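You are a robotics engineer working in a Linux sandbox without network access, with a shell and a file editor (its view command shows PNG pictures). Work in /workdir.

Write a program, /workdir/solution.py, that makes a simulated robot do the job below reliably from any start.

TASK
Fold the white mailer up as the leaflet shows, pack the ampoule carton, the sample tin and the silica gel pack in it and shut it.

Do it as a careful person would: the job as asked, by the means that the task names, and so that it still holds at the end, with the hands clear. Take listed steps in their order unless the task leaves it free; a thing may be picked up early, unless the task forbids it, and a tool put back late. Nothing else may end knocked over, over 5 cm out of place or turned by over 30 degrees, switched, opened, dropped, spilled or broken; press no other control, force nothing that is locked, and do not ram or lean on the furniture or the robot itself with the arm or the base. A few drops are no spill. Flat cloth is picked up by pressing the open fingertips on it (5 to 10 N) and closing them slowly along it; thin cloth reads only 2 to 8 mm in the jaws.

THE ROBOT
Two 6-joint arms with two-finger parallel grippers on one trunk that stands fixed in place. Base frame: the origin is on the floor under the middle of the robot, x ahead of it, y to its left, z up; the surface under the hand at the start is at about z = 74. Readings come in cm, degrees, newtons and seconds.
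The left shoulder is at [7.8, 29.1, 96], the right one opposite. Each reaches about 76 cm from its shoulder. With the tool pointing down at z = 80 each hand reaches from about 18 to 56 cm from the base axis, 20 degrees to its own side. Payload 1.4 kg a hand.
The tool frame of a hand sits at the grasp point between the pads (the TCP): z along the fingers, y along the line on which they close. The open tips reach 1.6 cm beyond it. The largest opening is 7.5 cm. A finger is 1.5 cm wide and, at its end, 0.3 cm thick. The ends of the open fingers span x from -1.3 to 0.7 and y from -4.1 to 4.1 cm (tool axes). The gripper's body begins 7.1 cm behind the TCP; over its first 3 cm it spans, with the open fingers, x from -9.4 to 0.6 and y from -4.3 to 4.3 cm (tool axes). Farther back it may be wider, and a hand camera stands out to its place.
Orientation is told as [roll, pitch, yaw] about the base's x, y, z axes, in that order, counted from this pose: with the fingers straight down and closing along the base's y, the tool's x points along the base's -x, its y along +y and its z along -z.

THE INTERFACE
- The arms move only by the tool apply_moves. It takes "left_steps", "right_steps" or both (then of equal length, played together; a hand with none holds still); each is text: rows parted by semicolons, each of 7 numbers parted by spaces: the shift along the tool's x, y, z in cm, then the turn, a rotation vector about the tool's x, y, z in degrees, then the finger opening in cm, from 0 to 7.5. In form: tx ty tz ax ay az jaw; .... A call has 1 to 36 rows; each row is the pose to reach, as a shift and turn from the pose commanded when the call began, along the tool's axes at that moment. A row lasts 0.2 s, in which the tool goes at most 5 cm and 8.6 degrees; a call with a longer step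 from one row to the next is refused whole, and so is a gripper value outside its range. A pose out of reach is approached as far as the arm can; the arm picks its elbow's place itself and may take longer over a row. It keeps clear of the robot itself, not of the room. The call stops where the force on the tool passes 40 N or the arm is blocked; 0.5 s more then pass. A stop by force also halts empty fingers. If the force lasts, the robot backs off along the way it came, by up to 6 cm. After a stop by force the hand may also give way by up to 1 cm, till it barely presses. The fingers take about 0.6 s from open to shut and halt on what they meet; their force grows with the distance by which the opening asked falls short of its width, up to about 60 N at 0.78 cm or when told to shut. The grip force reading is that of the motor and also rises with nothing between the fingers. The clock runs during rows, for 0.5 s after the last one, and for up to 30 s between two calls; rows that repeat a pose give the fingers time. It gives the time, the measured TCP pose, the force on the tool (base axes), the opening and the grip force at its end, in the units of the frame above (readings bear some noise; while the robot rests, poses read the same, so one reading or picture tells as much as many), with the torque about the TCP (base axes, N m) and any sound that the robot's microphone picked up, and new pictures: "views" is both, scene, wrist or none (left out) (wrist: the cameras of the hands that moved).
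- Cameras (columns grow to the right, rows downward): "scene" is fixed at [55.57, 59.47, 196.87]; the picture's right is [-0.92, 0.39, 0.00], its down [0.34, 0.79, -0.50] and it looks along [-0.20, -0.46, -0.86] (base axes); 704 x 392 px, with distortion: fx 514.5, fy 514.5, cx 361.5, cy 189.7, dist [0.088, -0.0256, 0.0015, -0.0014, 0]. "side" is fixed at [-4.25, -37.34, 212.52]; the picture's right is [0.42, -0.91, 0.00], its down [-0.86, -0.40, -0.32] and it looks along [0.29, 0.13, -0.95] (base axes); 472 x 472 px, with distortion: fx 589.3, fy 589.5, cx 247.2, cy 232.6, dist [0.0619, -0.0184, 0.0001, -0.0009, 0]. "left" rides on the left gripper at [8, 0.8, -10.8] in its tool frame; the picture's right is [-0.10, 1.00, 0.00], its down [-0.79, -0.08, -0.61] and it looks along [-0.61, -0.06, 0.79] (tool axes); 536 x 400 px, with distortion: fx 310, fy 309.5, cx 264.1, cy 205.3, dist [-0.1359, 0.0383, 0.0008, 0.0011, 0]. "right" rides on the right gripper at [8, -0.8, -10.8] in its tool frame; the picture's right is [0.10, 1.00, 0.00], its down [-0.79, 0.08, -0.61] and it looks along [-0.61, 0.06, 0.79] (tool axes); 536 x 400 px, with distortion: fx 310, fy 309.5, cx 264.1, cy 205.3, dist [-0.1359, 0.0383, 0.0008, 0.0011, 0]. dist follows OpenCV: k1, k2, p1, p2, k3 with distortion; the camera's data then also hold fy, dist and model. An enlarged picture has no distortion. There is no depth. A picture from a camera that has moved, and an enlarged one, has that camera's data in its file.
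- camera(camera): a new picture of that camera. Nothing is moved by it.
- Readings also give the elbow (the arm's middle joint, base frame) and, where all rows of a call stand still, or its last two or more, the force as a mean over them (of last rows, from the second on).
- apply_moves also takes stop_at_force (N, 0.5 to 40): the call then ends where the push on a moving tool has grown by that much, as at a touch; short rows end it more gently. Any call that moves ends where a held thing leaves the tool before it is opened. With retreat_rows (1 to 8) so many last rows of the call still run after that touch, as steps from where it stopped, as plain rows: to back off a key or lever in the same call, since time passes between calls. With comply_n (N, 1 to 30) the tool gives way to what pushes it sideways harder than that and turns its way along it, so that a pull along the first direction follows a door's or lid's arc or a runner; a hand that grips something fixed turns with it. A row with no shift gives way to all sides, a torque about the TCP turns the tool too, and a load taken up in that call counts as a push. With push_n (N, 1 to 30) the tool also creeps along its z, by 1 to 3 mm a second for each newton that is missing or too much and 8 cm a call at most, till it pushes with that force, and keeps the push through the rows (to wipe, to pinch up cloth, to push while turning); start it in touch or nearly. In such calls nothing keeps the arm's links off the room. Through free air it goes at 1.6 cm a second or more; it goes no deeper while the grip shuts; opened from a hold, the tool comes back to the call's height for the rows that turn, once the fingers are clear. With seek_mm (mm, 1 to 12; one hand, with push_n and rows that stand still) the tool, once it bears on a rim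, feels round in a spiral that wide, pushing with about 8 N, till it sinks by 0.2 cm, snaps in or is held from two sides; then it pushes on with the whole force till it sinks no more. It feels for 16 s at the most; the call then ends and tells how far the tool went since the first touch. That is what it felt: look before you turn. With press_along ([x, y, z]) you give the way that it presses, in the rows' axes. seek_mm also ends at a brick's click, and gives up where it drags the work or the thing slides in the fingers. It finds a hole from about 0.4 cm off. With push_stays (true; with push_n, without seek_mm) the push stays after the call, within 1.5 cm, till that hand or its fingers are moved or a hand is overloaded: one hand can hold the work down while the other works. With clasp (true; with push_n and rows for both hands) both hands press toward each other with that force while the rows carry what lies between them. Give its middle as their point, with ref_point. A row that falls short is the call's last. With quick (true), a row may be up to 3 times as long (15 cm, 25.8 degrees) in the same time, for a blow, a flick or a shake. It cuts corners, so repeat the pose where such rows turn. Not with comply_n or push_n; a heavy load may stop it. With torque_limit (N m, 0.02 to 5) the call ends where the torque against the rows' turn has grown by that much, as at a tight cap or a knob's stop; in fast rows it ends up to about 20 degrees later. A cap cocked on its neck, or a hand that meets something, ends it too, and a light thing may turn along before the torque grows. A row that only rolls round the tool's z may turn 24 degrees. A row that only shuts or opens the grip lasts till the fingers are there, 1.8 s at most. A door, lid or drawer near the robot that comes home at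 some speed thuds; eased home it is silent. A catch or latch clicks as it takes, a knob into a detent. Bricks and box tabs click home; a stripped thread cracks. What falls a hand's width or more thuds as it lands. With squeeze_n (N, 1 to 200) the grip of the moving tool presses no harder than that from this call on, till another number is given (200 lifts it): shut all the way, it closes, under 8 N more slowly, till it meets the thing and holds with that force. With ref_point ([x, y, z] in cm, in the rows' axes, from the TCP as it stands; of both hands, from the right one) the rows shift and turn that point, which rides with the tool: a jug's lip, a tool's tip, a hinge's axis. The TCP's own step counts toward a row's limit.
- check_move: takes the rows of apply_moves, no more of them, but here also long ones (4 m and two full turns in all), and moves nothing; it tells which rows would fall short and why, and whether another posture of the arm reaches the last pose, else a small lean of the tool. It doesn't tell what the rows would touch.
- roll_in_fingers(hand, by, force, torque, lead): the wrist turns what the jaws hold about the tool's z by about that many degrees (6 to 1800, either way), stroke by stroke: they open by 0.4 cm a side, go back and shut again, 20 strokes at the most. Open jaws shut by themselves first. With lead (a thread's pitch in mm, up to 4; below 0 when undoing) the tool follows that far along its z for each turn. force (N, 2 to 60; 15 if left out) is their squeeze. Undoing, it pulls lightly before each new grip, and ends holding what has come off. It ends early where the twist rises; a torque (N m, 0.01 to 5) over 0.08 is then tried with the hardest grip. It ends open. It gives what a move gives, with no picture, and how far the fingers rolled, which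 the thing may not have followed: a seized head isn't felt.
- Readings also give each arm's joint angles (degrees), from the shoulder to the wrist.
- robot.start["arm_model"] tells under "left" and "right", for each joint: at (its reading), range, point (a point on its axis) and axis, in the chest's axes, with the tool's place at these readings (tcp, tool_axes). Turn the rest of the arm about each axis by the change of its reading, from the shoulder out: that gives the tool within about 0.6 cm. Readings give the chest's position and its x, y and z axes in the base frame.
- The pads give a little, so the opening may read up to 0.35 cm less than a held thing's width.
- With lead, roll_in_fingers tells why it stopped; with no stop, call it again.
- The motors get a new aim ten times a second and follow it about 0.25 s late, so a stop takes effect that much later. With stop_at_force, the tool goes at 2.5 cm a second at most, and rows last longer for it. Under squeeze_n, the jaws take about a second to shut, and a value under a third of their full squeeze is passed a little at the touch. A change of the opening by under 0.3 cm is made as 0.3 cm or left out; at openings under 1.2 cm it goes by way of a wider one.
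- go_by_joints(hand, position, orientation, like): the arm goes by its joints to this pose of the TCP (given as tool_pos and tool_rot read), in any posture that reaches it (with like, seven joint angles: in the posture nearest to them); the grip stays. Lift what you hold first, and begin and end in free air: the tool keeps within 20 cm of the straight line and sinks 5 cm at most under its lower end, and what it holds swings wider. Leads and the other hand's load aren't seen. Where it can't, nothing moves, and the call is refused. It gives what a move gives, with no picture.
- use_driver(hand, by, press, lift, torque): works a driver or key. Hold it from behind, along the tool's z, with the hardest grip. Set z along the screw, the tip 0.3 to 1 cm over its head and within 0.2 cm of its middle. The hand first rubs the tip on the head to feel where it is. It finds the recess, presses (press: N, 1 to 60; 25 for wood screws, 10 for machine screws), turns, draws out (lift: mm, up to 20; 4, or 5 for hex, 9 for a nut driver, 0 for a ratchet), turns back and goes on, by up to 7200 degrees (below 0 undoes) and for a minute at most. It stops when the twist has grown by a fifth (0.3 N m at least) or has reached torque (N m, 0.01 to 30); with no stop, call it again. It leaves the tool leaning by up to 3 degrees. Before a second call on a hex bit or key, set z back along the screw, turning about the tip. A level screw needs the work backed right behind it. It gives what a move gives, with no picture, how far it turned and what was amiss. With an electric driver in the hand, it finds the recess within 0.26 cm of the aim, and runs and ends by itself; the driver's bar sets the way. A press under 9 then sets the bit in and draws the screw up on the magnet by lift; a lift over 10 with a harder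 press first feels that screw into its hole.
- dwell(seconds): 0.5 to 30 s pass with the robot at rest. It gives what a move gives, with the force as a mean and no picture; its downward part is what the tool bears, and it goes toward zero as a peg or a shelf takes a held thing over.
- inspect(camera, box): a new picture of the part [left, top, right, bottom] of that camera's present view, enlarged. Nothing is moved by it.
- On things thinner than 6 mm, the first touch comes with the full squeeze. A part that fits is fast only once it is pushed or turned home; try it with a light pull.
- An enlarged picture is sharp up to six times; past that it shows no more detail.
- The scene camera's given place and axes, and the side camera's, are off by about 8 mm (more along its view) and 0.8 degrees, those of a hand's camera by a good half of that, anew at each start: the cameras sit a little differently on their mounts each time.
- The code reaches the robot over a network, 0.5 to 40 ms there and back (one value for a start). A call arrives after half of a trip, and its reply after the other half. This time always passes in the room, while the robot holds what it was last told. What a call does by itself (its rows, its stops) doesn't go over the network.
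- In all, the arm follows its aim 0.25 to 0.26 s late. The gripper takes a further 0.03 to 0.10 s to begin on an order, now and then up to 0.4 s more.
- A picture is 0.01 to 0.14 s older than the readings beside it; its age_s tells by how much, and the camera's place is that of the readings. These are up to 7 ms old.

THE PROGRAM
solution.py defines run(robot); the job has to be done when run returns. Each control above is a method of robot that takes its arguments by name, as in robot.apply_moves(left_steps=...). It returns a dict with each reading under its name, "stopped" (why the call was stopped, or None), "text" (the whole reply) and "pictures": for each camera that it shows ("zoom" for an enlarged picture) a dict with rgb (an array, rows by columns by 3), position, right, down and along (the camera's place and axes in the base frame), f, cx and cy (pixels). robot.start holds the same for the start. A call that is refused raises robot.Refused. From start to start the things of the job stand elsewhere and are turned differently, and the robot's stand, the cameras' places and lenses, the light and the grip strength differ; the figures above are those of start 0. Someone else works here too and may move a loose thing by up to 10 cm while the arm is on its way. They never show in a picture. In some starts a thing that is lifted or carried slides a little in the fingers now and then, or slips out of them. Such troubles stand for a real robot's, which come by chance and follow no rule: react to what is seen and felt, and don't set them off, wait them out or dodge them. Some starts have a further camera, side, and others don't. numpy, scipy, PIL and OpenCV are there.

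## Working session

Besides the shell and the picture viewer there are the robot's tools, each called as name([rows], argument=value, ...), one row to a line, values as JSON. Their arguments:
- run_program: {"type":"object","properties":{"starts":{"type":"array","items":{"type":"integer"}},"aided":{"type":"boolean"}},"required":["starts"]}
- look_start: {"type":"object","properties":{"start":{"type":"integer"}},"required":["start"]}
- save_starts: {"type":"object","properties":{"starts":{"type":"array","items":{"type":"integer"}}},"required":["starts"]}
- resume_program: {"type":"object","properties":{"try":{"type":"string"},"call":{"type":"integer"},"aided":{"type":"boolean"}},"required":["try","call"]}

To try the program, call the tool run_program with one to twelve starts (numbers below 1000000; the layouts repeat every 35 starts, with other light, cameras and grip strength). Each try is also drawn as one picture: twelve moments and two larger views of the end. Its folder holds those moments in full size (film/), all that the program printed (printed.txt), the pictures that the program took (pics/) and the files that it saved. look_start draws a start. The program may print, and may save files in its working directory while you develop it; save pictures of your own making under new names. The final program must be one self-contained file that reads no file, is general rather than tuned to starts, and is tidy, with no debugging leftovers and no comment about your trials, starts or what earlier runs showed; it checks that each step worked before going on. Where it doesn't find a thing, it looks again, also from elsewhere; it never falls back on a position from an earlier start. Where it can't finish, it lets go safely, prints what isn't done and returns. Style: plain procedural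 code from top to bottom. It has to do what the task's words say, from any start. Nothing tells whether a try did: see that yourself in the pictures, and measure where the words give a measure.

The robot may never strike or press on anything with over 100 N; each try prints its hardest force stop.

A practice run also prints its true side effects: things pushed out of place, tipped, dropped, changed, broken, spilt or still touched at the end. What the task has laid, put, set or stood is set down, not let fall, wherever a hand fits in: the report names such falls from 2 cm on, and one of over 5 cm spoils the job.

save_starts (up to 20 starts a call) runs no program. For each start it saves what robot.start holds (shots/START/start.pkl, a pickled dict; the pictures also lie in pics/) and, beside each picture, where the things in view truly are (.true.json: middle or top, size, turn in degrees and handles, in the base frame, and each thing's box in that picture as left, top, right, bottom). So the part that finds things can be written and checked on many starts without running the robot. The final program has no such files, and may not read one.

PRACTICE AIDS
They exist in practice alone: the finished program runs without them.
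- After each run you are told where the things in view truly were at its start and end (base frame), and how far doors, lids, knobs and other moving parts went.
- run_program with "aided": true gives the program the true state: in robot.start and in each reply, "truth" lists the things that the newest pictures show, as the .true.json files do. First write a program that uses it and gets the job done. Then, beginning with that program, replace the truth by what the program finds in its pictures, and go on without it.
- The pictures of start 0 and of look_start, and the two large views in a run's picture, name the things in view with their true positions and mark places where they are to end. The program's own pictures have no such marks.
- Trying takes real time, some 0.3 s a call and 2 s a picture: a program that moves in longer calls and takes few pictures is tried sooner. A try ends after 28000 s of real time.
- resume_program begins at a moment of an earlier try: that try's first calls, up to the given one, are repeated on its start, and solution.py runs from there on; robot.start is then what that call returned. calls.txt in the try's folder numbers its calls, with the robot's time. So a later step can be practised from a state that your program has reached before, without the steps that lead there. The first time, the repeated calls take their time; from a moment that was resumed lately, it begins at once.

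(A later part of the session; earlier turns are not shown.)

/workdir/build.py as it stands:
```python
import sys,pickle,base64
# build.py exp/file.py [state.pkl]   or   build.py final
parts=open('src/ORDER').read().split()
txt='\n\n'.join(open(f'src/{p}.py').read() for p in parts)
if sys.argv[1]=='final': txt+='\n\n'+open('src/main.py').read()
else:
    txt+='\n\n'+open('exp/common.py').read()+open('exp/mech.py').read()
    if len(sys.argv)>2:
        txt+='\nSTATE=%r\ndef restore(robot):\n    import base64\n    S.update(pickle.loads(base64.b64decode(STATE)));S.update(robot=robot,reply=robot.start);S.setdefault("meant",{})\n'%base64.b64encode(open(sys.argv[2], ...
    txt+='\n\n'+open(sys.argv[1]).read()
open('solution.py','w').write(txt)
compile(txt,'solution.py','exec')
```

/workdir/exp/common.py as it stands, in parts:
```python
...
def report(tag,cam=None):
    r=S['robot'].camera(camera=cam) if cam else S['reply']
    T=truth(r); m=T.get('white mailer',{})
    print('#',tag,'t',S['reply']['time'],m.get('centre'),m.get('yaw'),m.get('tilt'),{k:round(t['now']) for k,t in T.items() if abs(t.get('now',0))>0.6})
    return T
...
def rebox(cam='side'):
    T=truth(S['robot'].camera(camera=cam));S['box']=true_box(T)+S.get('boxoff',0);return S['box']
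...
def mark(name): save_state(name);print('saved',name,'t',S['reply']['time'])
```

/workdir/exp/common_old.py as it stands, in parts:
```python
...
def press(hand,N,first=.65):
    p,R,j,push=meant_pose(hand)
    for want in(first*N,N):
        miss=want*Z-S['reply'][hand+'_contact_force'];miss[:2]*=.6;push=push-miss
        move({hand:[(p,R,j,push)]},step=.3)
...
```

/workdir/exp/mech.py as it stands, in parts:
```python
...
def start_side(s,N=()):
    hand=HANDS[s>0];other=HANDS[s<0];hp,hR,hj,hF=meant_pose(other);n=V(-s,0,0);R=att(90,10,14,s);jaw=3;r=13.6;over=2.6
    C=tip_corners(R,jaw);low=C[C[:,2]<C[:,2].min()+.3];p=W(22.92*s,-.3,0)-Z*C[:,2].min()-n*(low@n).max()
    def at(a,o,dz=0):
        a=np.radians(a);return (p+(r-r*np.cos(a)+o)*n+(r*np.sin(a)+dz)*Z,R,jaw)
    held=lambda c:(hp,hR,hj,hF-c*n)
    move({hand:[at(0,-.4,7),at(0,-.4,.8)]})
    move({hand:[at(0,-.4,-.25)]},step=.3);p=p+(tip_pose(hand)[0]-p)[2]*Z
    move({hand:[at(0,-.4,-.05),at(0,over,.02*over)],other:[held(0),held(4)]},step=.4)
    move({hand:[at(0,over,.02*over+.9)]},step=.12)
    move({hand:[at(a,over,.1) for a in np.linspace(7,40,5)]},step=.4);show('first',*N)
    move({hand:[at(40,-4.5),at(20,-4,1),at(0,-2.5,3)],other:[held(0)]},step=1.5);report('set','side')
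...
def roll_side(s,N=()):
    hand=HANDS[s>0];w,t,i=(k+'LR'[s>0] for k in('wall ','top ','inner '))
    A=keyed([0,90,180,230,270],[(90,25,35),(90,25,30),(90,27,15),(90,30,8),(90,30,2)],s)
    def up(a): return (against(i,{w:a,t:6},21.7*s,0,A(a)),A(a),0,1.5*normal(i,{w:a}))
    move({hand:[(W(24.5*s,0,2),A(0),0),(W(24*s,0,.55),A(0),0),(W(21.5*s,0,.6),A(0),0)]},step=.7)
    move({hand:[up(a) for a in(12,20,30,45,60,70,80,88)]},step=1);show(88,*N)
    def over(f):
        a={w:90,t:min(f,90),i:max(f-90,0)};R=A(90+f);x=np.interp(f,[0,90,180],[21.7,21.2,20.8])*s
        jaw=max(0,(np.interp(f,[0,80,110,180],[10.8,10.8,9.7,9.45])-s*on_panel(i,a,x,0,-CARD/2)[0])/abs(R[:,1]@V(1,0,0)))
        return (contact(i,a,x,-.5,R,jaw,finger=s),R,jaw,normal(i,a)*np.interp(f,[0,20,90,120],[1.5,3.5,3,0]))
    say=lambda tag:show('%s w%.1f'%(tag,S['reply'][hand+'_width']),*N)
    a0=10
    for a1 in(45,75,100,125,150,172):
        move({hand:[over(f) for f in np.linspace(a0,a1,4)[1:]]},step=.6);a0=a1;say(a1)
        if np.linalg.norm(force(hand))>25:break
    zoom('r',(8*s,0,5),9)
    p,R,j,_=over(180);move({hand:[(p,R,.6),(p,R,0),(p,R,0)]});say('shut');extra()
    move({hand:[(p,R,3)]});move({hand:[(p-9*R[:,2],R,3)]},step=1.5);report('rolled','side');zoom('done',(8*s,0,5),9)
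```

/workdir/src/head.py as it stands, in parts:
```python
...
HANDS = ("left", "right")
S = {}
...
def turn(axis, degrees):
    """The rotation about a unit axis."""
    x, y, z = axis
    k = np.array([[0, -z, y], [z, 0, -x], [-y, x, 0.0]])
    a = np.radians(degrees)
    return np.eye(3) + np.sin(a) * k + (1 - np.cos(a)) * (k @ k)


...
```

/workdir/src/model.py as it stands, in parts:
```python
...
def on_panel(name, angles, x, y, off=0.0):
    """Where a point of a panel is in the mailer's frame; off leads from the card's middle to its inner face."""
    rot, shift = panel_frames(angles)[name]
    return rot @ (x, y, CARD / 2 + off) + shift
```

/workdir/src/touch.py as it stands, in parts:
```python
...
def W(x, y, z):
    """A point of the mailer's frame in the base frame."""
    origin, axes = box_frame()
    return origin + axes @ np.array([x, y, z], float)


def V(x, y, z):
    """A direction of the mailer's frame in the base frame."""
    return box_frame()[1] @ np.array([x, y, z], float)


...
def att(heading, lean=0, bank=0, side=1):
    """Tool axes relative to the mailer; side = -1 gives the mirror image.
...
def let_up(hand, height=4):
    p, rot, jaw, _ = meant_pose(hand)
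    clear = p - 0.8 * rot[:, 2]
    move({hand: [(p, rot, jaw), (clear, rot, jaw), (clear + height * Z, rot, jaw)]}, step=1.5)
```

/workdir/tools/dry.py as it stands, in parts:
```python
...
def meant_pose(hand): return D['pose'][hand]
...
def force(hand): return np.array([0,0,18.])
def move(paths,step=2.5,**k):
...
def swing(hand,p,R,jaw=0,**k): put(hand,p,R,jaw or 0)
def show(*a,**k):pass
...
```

resume_program(try="runs/061_start5", call=158, aided=true)

```text
start 5: the program ran to its end; ended at 354 s after 38 calls; force stops 0; side effects: sp box is still touched; picture: runs/063_start5/film.png
truly, at the start (base frame, cm): white mailer middle [35.9, -1.4, 74.1], turned -77.0 degrees; ampoule carton middle [27.2, 26.9, 74.8], turned 8.0 degrees; white mailer inside top [36.3, -1.3, 74.3], turned -77.0 degrees; sample tin middle [35.2, 38.1, 74.8], turned -43.0 degrees; silica gel pack middle [27.6, -31.3, 74.8], turned 17.0 degrees; white mailer left inner wall middle [31.5, 17.9, 74.1], turned to 0.0 degrees (shut 90.0, open 0.0); white mailer left wall top middle [32.3, 14.4, 74.1], turned to 0.0 degrees (shut 90.0, open 0.0); white mailer front wall middle [27.0, -3.4, 74.1], turned to 0.0 degrees (shut 90.0, open 0.0); white mailer left back ear middle [42.1, 12.0, 74.1], turned to 0.0 degrees (shut 90.0, open 0.0); white mailer right front ear middle [29.7, -14.7, 74.1], turned to -0.0 degrees (shut 90.0, open 0.0); white mailer left outer wall middle [33.1, 10.9, 74.1], turned to -0.0 degrees (shut 90.0, open 0.0); white mailer left front ear middle [24.5, 8.0, 74.1], turned to -0.0 degrees (shut 90.0, open 0.0); white mailer right outer wall middle [38.7, -13.6, 74.1], turned to -0.0 degrees (shut 90.0, open 0.0); white mailer left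 lid wing middle [51.3, 13.0, 74.1], turned to 0.0 degrees (shut 90.0, open 0.0); white mailer right wall top middle [39.5, -17.1, 74.1], turned to 0.0 degrees (shut 90.0, open 0.0); white mailer back wall middle [44.8, 0.7, 74.1], turned to -0.0 degrees (shut 90.0, open 0.0)
truly, at the end (base frame, cm): white mailer middle [39.8, -0.7, 74.1], turned -100.0 degrees; ampoule carton middle [27.2, 26.9, 74.8], turned 8.0 degrees; white mailer inside top [40.2, -0.8, 74.3], turned -100.0 degrees; sample tin middle [35.2, 38.1, 74.8], turned -43.0 degrees; silica gel pack middle [27.6, -31.3, 74.8], turned 17.0 degrees; white mailer left front ear middle [37.8, 9.3, 77.6], turned to 80.4 degrees (shut 90.0, open 0.0); white mailer left back ear middle [45.3, 8.1, 77.6], turned to 75.6 degrees (shut 90.0, open 0.0); white mailer left outer wall middle [42.1, 11.7, 74.1], turned to 0.0 degrees (shut 90.0, open 0.0); white mailer front wall middle [33.6, 0.4, 77.3], turned to 81.3 degrees (shut 90.0, open 0.0); white mailer right front ear middle [34.4, -9.3, 77.6], turned to 79.6 degrees (shut 90.0, open 0.0); white mailer back wall middle [46.1, -1.8, 77.4], turned to 82.6 degrees (shut 90.0, open 0.0); white mailer left wall top middle [42.7, 15.2, 74.2], turned to 0.0 degrees (shut 90.0, open 0.0); white mailer right back ear middle [41.8, -10.8, 77.6], turned to 77.8 degrees (shut 90.0, open 0.0); white mailer right outer wall middle [37.6, -13.1, 74.2], turned to 0.0 degrees (shut 90.0, open 0.0); white mailer right wall top middle [36.9, -16.6, 74.2], turned to -0.0 degrees (shut 90.0, open 0.0); white mailer left inner wall middle [43.4, 18.7, 74.2], turned to -0.0 degrees (shut 90.0, open 0.0)
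truly, parts that move: white mailer left inner wall turns from 90 (shut) to 0 (open) degrees: 0 at the start, 0 to 0 on the way, -0 at the end; white mailer left wall top turns from 90 (shut) to 0 (open) degrees: 0 at the start, 0 to 0 on the way, 0 at the end; white mailer front wall turns from 90 (shut) to 0 (open) degrees: 0 at the start, 0 to 92.3 on the way, 81.3 at the end; white mailer left back ear turns from 90 (shut) to 0 (open) degrees: 0 at the start, 0 to 75.7 on the way, 75.6 at the end; white mailer right front ear turns from 90 (shut) to 0 (open) degrees: -0 at the start, -0 to 89.7 on the way, 79.6 at the end; white mailer left outer wall turns from 90 (shut) to 0 (open) degrees: -0 at the start, -0 to -0 on the way, 0 at the end; white mailer left front ear turns from 90 (shut) to 0 (open) degrees: -0 at the start, -0 to 80.5 on the way, 80.4 at the end; white mailer right outer wall turns from 90 (shut) to 0 (open) degrees: -0 at the start, -0 to -0 on the way, 0 at the end
   front l [-4.7 -0.5  0.3] [ 0  0 14] r [ 5.  -5.6  5. ] [ 1 -5  0] 92 76 | 40.2 -0.8 -98.0 
   front l [-4.7 -0.5  0.3] [ 0 -1 15] r [ 4.9 -9.2 10.6] [ 0  2 -1] 84 76 | 40.2 -0.8 -98.0 
   back l [-4.8 -0.7  0.3] [-1  0 16] r [8.3 5.7 3.1] [5 5 1] 84 92 - | 39.8 -0.7 -101.0 
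   back l [-4.8 -0.7  0.3] [-1 -1 15] r [19.9  8.4  7.2] [ 1  0 -2] 84 83 - | 39.8 -0.7 -100.0 
   first l [-4.5 -0.8  0.4] [-3 -1 13] r [15.8 -0.3  9.2] [ 0  1 -2] 0 0 0 80 78 84 83 | 39.8 -0.7 -100.0 
# set t 331.7 [39.8, -0.7, 74.1] -100.0 0 {'left front ear': 80, 'left back ear': 76, 'front wall': 84, 'back wall': 83, 'left lid wing': 28}
saved s7 t 331.7
   88 l [-4.7 -0.5  0.3] [ 0 -1 16] r [ 9.3 -0.  12.9] [ 1 -1  0] 0 - - 80 78 84 83 | 39.8 -0.7 -100.0 
   45 w5.8 l [-4.7 -0.5  0.3] [ 0  0 17] r [ 8.  -0.7 10. ] [ 0 -1 -1] 0 0 - 80 78 84 83 | 39.8 -0.7 -100.0 
   75 w7.1 l [-4.7 -0.5  0.3] [-1 -1 16] r [ 7.7 -0.8  7.3] [ 1 -2  1] 0 0 - 80 78 84 83 | 39.8 -0.7 -100.0 
   100 w6.2 l [-4.7 -0.5  0.3] [ 0 -1 16] r [ 7.4 -0.9  5.3] [ 2 -1  0] 0 0 - 80 78 84 83 | 39.8 -0.7 -100.0 
   125 w4.8 l [-4.7 -0.5  0.3] [ 0  0 16] r [ 7.2 -0.6  4.1] [ 1 -2  0] 0 0 0 86 78 84 83 | 39.8 -0.7 -100.0 
   150 w3.2 l [-4.7 -0.5  0.3] [ 0 -1 17] r [ 7.8 -0.6  2.8] [2 0 0] 0 0 0 88 78 84 83 | 39.8 -0.7 -100.0 
   172 w1.5 l [-4.7 -0.5  0.3] [ 0 -2 16] r [ 8.5 -0.5  2.5] [ 2 -1  0] 0 0 0 89 78 83 83 | 39.8 -0.7 -100.0 
   shut w0.2 l [-4.7 -0.5  0.3] [ 0 -1 16] r [ 9.1 -0.5  2.4] [-2 -1  0] 0 0 0 90 78 82 83 | 39.8 -0.7 -100.0 
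# rolled t 353.7 [39.8, -0.7, 74.1] -100.0 0 {'left front ear': 80, 'left back ear': 76, 'front wall': 81, 'right front ear': 80, 'back wall': 83, 'right back ear': 78}
saved s8 t 353.7
```

```bash
cd /workdir
grep -n " 31[0-9]\.\| 32[0-2]\." runs/063_start5/calls.txt | head; python3 - <<'E'
s=open('exp/mech.py').read()
s=s.replace('''    move({hand:[(W(24.5*s,0,2),A(0),0),(W(24*s,0,.55),A(0),0),(W(21.5*s,0,.6),A(0),0)]},step=.7)
    move({hand:[up(a) for a in(12,20,30,45,60,70,80,88)]},step=1);show(88,*N)
''','''    other=HANDS[s<0];hp,hR,hj,hF=meant_pose(other)
    swing(hand,W(26*s,0,7),A(0),0)
    move({hand:[(W(25.5*s,0,2),A(0),0),(W(25*s,0,.8),A(0),0)],other:[(hp,hR,hj),(hp+2.2*Z,hR,hj)]},step=1);report('lifted','side')
    move({hand:[(W(21.3*s,0,.8),A(0),0)]},step=1)
    move({other:[(hp,hR,hj),(hp,hR,hj,hF)]},step=.4);show('down',*N);b=S['box'].copy();print(rebox()-b)
    move({hand:[up(a) for a in(12,20,30,45,60,70,80,88)]},step=1);show(88,*N)
''').replace('{w:a,t:6}','{w:a-min(a/3,8),t:min(a/2,14)}')
s+='''def press(hand,newtons):
    p,R,j,push=meant_pose(hand)
    for wanted in(.6*newtons,newtons):
        push=push-(wanted*Z-force(hand))*(.6,.6,1);move({hand:[(p,R,j,push)]},step=.3)
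def pinch_front(s,w):
    hand=HANDS[s>0]
    def at(t,jaw,up=0,f=0):
        R=turn(V(1,0,0),90-t)@att(180,25,0,s);return (W(*on_panel('front',{'front':t},4.5*s,-9.4-up)),R,jaw,-f*Z)
    swing(hand,*at(w,3.5,7)[:3]);move({hand:[at(w,3.5)]},step=1.2);move({hand:[at(w,0)]*3});print('grip',S['reply'][hand+'_width'])
    move({hand:[at(91,0,0,5)]},step=.3);press(hand,14);show('pinched','front wall','back wall')
def pinch_side(s):
    hand=HANDS[s>0];R=att(90,30,0,s);p=W(8.98*s,-1,3.5)
    swing(hand,p-8*R[:,2],R,3.5);move({hand:[(p,R,3.5)]},step=1.2);move({hand:[(p,R,0)]*3});print('grip',S['reply'][hand+'_width'])
    press(hand,14);show('pinched','front wall','back wall')
def unpinch(hand):
    p,R,j,_=meant_pose(hand);move({hand:[(p,R,j)]});move({hand:[(p,R,3)]*2});move({hand:[(p-8*R[:,2],R,3)]},step=1.5)
'''
open('exp/mech.py','w').write(s)
E
cat > exp/h6.py <<'E'
@guarded
def run():
    N=('right outer wall','right wall top','right inner wall','right front ear','right back ear','front wall','back wall')
    rebox();swing('right',W(24,0,10),att(80,10,25),0);let_up('left',9)
    pinch_front(-1,84);rebox();mark('s8')
    roll_side(1,N);mark('s9')
E
python3 build.py exp/h6.py runs/063_start5/s7.pkl; grep -n "33[01]\." runs/063_start5/calls.txt
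```

```text
167:167 310.4 s apply_moves
168:168 311.8 s apply_moves
169:169 313.7 s apply_moves
170:170 316.7 s apply_moves
171:171 318.1 s apply_moves
172:172 319.4 s apply_moves
173:173 321.8 s apply_moves
176:176 331.7 s apply_moves
177:177 331.7 s camera
178:178 331.8 s camera
```

```bash
cd /workdir; ls; cat exp/h6.py
```

```text
build.py
exp
pics
runs
shots
solution.py
src
start0
tmp
tools
@guarded
def run():
    N=('right outer wall','right wall top','right inner wall','right front ear','right back ear','front wall','back wall')
    rebox();swing('right',W(24,0,10),att(80,10,25),0);let_up('left',9)
    pinch_front(-1,84);rebox();mark('s8')
    roll_side(1,N);mark('s9')
```

```bash
cd /workdir; cat exp/mech.py; cat src/touch.py
```

```text
def edge_lift(hand,e,n,r,R,jaw=3,over=3.4,counter=6,upto=70,first=34,gap=.35):
    other=HANDS[hand=='left'];hp,hR,hj,hF=meant_pose(other)
    C=tip_corners(R,jaw);low=C[C[:,2]<C[:,2].min()+.3];p=W(*e,0)-Z*C[:,2].min()-n*(low@n).max()
    def at(a,o,dz=0):
        a=np.radians(a);return (p+(r-r*np.cos(a)+o)*n+(r*np.sin(a)+dz)*Z,R,jaw)
    held=lambda c:(hp,hR,hj,hF-c*n)
    move({hand:[at(0,-gap,3),at(0,-gap,.8)]})
    move({hand:[at(0,-gap,-.25)]},step=.3);p=p+(tip_pose(hand)[0]-p)[2]*Z
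    move({hand:[at(0,-gap,-.05),at(0,over,.02*over)],other:[held(0),held(counter)]},step=.4)
    move({hand:[at(0,over,.02*over+.9)]},step=.12)
    move({hand:[at(a,over,.1) for a in np.linspace(15,first,4)]},step=.35)
    move({hand:[at(first,-2.2),at(0,-1,1)],other:[held(0)]},step=1.2)
    move({hand:[at(0,-1,.1)]},step=.3);report('set','side')
    move({hand:[at(0,2,.15),at(15,2.2,-.2),at(30,2,-.6),at(45,1.4,-1)],other:[held(3)]},step=.5)
    move({hand:[at(a,.9,-1.3) for a in np.linspace(55,upto,3)],other:[held(0)]},step=.7)
def lift_wing():
    move({'left':[(W(-14,8,6),att(90,20,-12),3)],'right':[(W(8,12,6),att(118,35,0),0)]})
    hold('right',1,17.5,att(118,35,0),22);rebox()
    edge_lift('left',(-13.88,19.2),V(1,0,0),5.67,att(90,20,-14))
    p,R,j,_=meant_pose('left');move({'left':[(p+V(-5,0,0),R,j),(p+V(-7,0,2),R,j)]},step=1);report('wing','side')
    let_up('right')
def under_lid(c,t,l=0):
    R=keyed([0,90,130],[(95,12,-56),(80,0,-50),(80,5,-35)])(t+l)
    return (np.maximum(against('lid',{c:t,'lid':l},-6.6,18.5,R)+V(np.interp(t,[0,20,50],[-2.6,-1.3,0]),0,0),(0,-99,74.9)),R,0)
def crease_front():
    hold('right',0,-9,att(168,22,0),jaw=4.2);rebox()
    R=under_lid('base',0)[1]
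    move({'left':[(W(-17,18.5,5),R,0)]});move({'left':[(W(-14,18.5,.7),R,0),(W(-11,18.5,.7),R,0)]},step=1)
    move({'left':[under_lid('base',t) for t in (2,6,12,20)]},step=.7)
    move({'left':[under_lid('base',t) for t in np.linspace(28,60,5)]},step=1.5)
    move({'left':[under_lid('base',t) for t in (50,40,30,20,10,2)]+[(W(-12,18.5,.8),R,0)]},step=2)
    let_up('right',5)
def back_over():
    N=('front wall','back wall','lid','tuck flap','left back ear')
    hold('right',3,-3,att(125,22,-27),22,above=5);rebox()
    move({'left':[under_lid('back',t) for t in (2,6,12,20,30,45)]},step=.8)
    move({'left':[under_lid('back',t) for t in np.linspace(55,110,7)]},step=1.5);show(110,*N)
    R=att(5,15,-32);M=att(42,8,-36)
    at=lambda t,f,k=0,y=11.3,R=R:(contact('back',{'back':t},-4.5,y,R),R,0,f*normal('back',{'back':t+k}))
    move({'left':[at(111,3,0,14.5,M),at(113,5)]},step=.7);show('slid',*N)
    move({'left':[at(125,6),at(135,9)]},step=.4);show(135,*N)
    for t,f,k in((145,18,5),(151,22,5),(156,26,0),(160,29,0),(162,30,0)):
        move({'left':[at(t,f,k)]*2},step=.3);show(t,*N)
        if np.linalg.norm(force('left'))>33:break
    move({'left':[at(t,f,k) for t,f,k in((152,8,5),(140,5,5),(130,3,0),(115,2,0),(100,0,0),(80,0,0))]},step=.6);show('return',*N)
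    p,R,j,_=meant_pose('left');move({'left':[(p+V(-14,2,-1),R,j),(W(-22,0,12),att(45,20,-10),0)]});report('back free','side')
def front_over():
    let_up('right',3)
    hold('right',5.5,2,att(180,25,-4),above=3);rebox()
    N=('front wall','back wall','left front ear')
    A=keyed([17,85,150,170],[(176,14,-17),(174,26,-15),(171,34,-8),(171,32,-4)],-1);x=-4.5
    at=lambda t,f=0,k=0,o=0:(against('front',{'front':t},x,-np.interp(t,[100,140],[11,11.5]),A(t))+V(0,o,0),A(t),0,f*normal('front',{'front':t+k}))
    move({'left':[(W(-12,-11,9),att(4,14,8),0),(W(x,-13.4,3),A(0),0)]});move({'left':[(W(x,-13.2,.5),A(0),0)]},step=1)
    move({'left':[(W(x,-11.5,.5),A(0),0),(W(x,-10,.6),A(0),0),at(30,0,0,1.8),at(45,0,0,1.5)]},step=.4);show(45,*N)
    move({'left':[at(t,5) for t in(60,75)]},step=.6);show(75,*N)
    move({'left':[at(t,5) for t in(90,105,120,135)]},step=.6);show(135,*N)
    for t,f,k in((145,13,10),(153,17,10),(160,20,5),(162,22,0)):
        move({'left':[at(t,f,k)]*2},step=.3);show(t,*N)
    move({'left':[at(t,f,k) for t,f,k in((152,8,5),(140,5,5),(120,3,0),(100,1,0),(85,0,0),(75,0,0))]},step=.6)
    p,R,j,_=meant_pose('left');move({'left':[(p+V(0,-2.5,0),R,0),(p+V(-3,-3,7),R,0)]});report('front free','side')
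EARS={'back ear R':[(0,-45,-2),(30,-4,29),(38,0,33),(48,6,35),(48,14,42)],'back ear L':[(95,4,52),(83,18,47),(74,23,33),(60,23,32),(52,20,35)],
 'front ear R':[(39,11,0),(45,11,5),(130,27,16),(149,39,26),(179,35,17)],'front ear L':[(22,2,12),(52,18,25),(96,36,36),(150,39,23),(180,35,17)]}
EARY={'back ear R':[9.6,8.4,9.3,8.3],'back ear L':[7.8,8.4,9.3,8.3],'front ear R':[9.6,9,9.3,8.3],'front ear L':[9.6,9,9.3,8.3]}
def fold_ear(s,which,ang,upto=160,N=()):
    hand=HANDS[s>0];name='%s ear %s'%(which,'LR'[s>0])
    A=keyed([-45,25,95,128,160],EARS[name],s);t0=ang.get(name,0)
    def at(t,back=0):
        a={**ang,name:t};y=np.interp(t,[-45,25,95,140],EARY[name])*(-1 if which=='front' else 1)
        return ((against if t<100 else contact)(name,a,13.4*s,y,A(t))-back*normal(name,a),A(t),0)
    p,R,j=at(t0,1.3);way=V(2*s,0,4.5) if which=='front' else -5*R[:,2]
    swing(hand,p+1.7*way+Z,R,0);move({hand:[(p+way,R,0),(p,R,0),at(t0,.3)]},step=1.2)
    move({hand:[at(t) for t in np.linspace(t0,upto-15,13)[1:]]},step=.8);show(name,*N)
    move({hand:[at(upto)]*2},step=.4);show(name,*N)
    move({hand:[at(t) for t in np.linspace(upto,72,6)[1:]]},step=1.2);p,R,j=at(72)
    move({hand:[(p+V(2*s,0,1),R,0),(p+V(7*s,0,7),R,0)]});show('out',*N)
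def start_side(s,N=()):
    hand=HANDS[s>0];other=HANDS[s<0];hp,hR,hj,hF=meant_pose(other);n=V(-s,0,0);R=att(90,10,14,s);jaw=3;r=13.6;over=2.6
    C=tip_corners(R,jaw);low=C[C[:,2]<C[:,2].min()+.3];p=W(22.92*s,-.3,0)-Z*C[:,2].min()-n*(low@n).max()
    def at(a,o,dz=0):
        a=np.radians(a);return (p+(r-r*np.cos(a)+o)*n+(r*np.sin(a)+dz)*Z,R,jaw)
    held=lambda c:(hp,hR,hj,hF-c*n)
    move({hand:[at(0,-.4,7),at(0,-.4,.8)]})
    move({hand:[at(0,-.4,-.25)]},step=.3);p=p+(tip_pose(hand)[0]-p)[2]*Z
    move({hand:[at(0,-.4,-.05),at(0,over,.02*over)],other:[held(0),held(4)]},step=.4)
    move({hand:[at(0,over,.02*over+.9)]},step=.12)
    move({hand:[at(a,over,.1) for a in np.linspace(7,40,5)]},step=.4);show('first',*N)
    move({hand:[at(40,-4.5),at(20,-4,1),at(0,-2.5,3)],other:[held(0)]},step=1.5);report('set','side')
def nudge(s):
    hand=HANDS[s>0];R=att(176,20,-15,s)
    at=lambda t,f=0:(against('front',{'front':t},5*s,-10.5,R),R,0,f*normal('front',{'front':t}))
    p=at(62)[0];swing(hand,p+7*Z,R,0)
    move({hand:[(p,R,0),at(72)]});move({hand:[at(85,2),at(97,5),at(97,5)]},step=.4);show('front','front wall','back wall')
    move({hand:[at(85,1),at(72)]},step=.5);move({hand:[(p+7*Z,R,0)]});show('front','front wall','back wall')
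    R=att(0,-45,5) if s>0 else att(85,4,-52)
    at=lambda t,f=0:(contact('back',{'back':t},8*s,9.3,R),R,0,f*normal('back',{'back':t}))
    p=at(55)[0];swing(hand,W(22*s,0,10),att(60,0,20,s),0);swing(hand,p+V(12*s,0,5),R,0)
    move({hand:[(p+V(6*s,0,0),R,0),(p,R,0),at(72)]},step=1.2);move({hand:[at(85,3),at(97,7),at(97,7)]},step=.4);show('back','front wall','back wall','lid')
    move({hand:[at(85,1),at(70)]},step=.5);move({hand:[(p+V(6*s,0,0),R,0),(p+V(12*s,0,5),R,0)]});show('back','front wall','back wall','lid')
def roll_side(s,N=()):
    hand=HANDS[s>0];w,t,i=(k+'LR'[s>0] for k in('wall ','top ','inner '))
    A=keyed([0,90,180,230,270],[(90,25,35),(90,25,30),(90,27,15),(90,30,8),(90,30,2)],s)
    def up(a): return (against(i,{w:a-min(a/3,8),t:min(a/2,14)},21.7*s,0,A(a)),A(a),0,1.5*normal(i,{w:a}))
    other=HANDS[s<0];hp,hR,hj,hF=meant_pose(other)
    swing(hand,W(26*s,0,7),A(0),0)
    move({hand:[(W(25.5*s,0,2),A(0),0),(W(25*s,0,.8),A(0),0)],other:[(hp,hR,hj),(hp+2.2*Z,hR,hj)]},step=1);report('lifted','side')
    move({hand:[(W(21.3*s,0,.8),A(0),0)]},step=1)
    move({other:[(hp,hR,hj),(hp,hR,hj,hF)]},step=.4);show('down',*N);b=S['box'].copy();print(rebox()-b)
    move({hand:[up(a) for a in(12,20,30,45,60,70,80,88)]},step=1);show(88,*N)
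    def over(f):
        a={w:90,t:min(f,90),i:max(f-90,0)};R=A(90+f);x=np.interp(f,[0,90,180],[21.7,21.2,20.8])*s
        jaw=max(0,(np.interp(f,[0,80,110,180],[10.8,10.8,9.7,9.45])-s*on_panel(i,a,x,0,-CARD/2)[0])/abs(R[:,1]@V(1,0,0)))
        return (contact(i,a,x,-.5,R,jaw,finger=s),R,jaw,normal(i,a)*np.interp(f,[0,20,90,120],[1.5,3.5,3,0]))
    say=lambda tag:show('%s w%.1f'%(tag,S['reply'][hand+'_width']),*N)
    a0=10
    for a1 in(45,75,100,125,150,172):
        move({hand:[over(f) for f in np.linspace(a0,a1,4)[1:]]},step=.6);a0=a1;say(a1)
        if np.linalg.norm(force(hand))>25:break
    zoom('r',(8*s,0,5),9)
    p,R,j,_=over(180);move({hand:[(p,R,.6),(p,R,0),(p,R,0)]});say('shut');extra()
    move({hand:[(p,R,3)]});move({hand:[(p-9*R[:,2],R,3)]},step=1.5);report('rolled','side');zoom('done',(8*s,0,5),9)
def press(hand,newtons):
    p,R,j,push=meant_pose(hand)
    for wanted in(.6*newtons,newtons):
        push=push-(wanted*Z-force(hand))*(.6,.6,1);move({hand:[(p,R,j,push)]},step=.3)
def pinch_front(s,w):
    hand=HANDS[s>0]
    def at(t,jaw,up=0,f=0):
        R=turn(V(1,0,0),90-t)@att(180,25,0,s);return (W(*on_panel('front',{'front':t},4.5*s,-9.4-up)),R,jaw,-f*Z)
    swing(hand,*at(w,3.5,7)[:3]);move({hand:[at(w,3.5)]},step=1.2);move({hand:[at(w,0)]*3});print('grip',S['reply'][hand+'_width'])
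    move({hand:[at(91,0,0,5)]},step=.3);press(hand,14);show('pinched','front wall','back wall')
def pinch_side(s):
    hand=HANDS[s>0];R=att(90,30,0,s);p=W(8.98*s,-1,3.5)
    swing(hand,p-8*R[:,2],R,3.5);move({hand:[(p,R,3.5)]},step=1.2);move({hand:[(p,R,0)]*3});print('grip',S['reply'][hand+'_width'])
    press(hand,14);show('pinched','front wall','back wall')
def unpinch(hand):
    p,R,j,_=meant_pose(hand);move({hand:[(p,R,j)]});move({hand:[(p,R,3)]*2});move({hand:[(p-8*R[:,2],R,3)]},step=1.5)
# ---------------------------------------------------------------- touching the mailer
def W(x, y, z):
    """A point of the mailer's frame in the base frame."""
    origin, axes = box_frame()
    return origin + axes @ np.array([x, y, z], float)


def V(x, y, z):
    """A direction of the mailer's frame in the base frame."""
    return box_frame()[1] @ np.array([x, y, z], float)


def B(p):
    """A point of the base frame in the mailer's frame."""
    origin, axes = box_frame()
    return (p - origin) @ axes


def att(heading, lean=0, bank=0, side=1):
    """Tool axes relative to the mailer; side = -1 gives the mirror image.

    The hand's broad side points along heading, it leans away from that side and banks to the right of it."""
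    if side < 0:
        heading, bank = 180 - heading, -bank
    return turn(Z, S["box"][2] + heading) @ turn(X, bank) @ turn(Y, -lean) @ DOWN


def keyed(knots, attitudes, side=1):
    """An attitude that changes smoothly with an angle."""
    return lambda t: att(*[np.interp(t, knots, column) for column in zip(*attitudes)], side)


def normal(name, angles):
    return box_frame()[1] @ panel_frames(angles)[name][0][:, 2]


def tip_corners(rot, jaw):
    return np.array([[x, s * (jaw / 2 + y), 0] for x in (-0.67, 0.67) for s in (1, -1) for y in (0, 0.3)]) @ rot.T


def contact(name, angles, x, y, rot, jaw=0, face=-1, finger=0):
    """Where the hand must be for a fingertip to touch this point of a panel's outer (-1) or inner (1) face."""
    n = normal(name, angles) * face
    corners, off = tip_corners(rot, jaw), 0
    if finger:
        off = -rot[:, 1] * finger * jaw / 2
        corners = corners[(corners @ rot[:, 1]) * finger > 0] + off
    return W(*on_panel(name, angles, x, y, face * CARD / 2)) + off - n * (corners @ n).min()


def against(name, angles, x, y, rot, jaw=0, face=-1):
    """Like contact, but the panel's edge may also rest on the side of a finger."""
    back = np.arange(0, 6.8, 0.15)[:, None]
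    wide = 0.67 - np.linspace(0, 1, 6) * (1.35 + 0.9 * back)
    thick = jaw / 2 + np.interp(back, [0, 2.5, 6.7], [0.3, 0.8, 2.7]) + 0 * wide
    skin = np.vstack([np.c_[wide.ravel(), s * thick.ravel(), -(back + 0 * wide).ravel()] for s in (1, -1)])
    axes = box_frame()[1] @ panel_frames(angles)[name][0]
    local = skin @ rot.T @ axes + [x, y, 0]
    outline = np.array(PANELS[name][3], np.float32)
    over = np.array([cv2.pointPolygonTest(outline, (float(a), float(b)), False) >= 0 for a, b in local[:, :2]])
    return W(*on_panel(name, angles, x, y, face * CARD / 2)) - face * axes[:, 2] * (face * local[over, 2]).min()


def force(hand):
    return np.array(S["reply"][hand + "_contact_force"])


def hold(hand, x, y, rot, newtons=20, jaw=0, above=4):
    """Come down on the card and pin it to the table."""
    p = W(x, y, CARD + 0.03) - Z * tip_corners(rot, jaw)[:, 2].min() * (jaw > 0)
    move({hand: [(p + above * Z, rot, jaw), (p + 1.2 * Z, rot, jaw)]}, step=2)
    push = -5 * Z
    move({hand: [(p, rot, jaw), (p, rot, jaw, push)]}, step=0.3)
    for wanted in (0.65 * newtons, newtons):
        push = push - (wanted * Z - force(hand)) * (0.6, 0.6, 1)
        move({hand: [(p, rot, jaw, push)]}, step=0.3)


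def let_up(hand, height=4):
    p, rot, jaw, _ = meant_pose(hand)
    clear = p - 0.8 * rot[:, 2]
    move({hand: [(p, rot, jaw), (clear, rot, jaw), (clear + height * Z, rot, jaw)]}, step=1.5)
```

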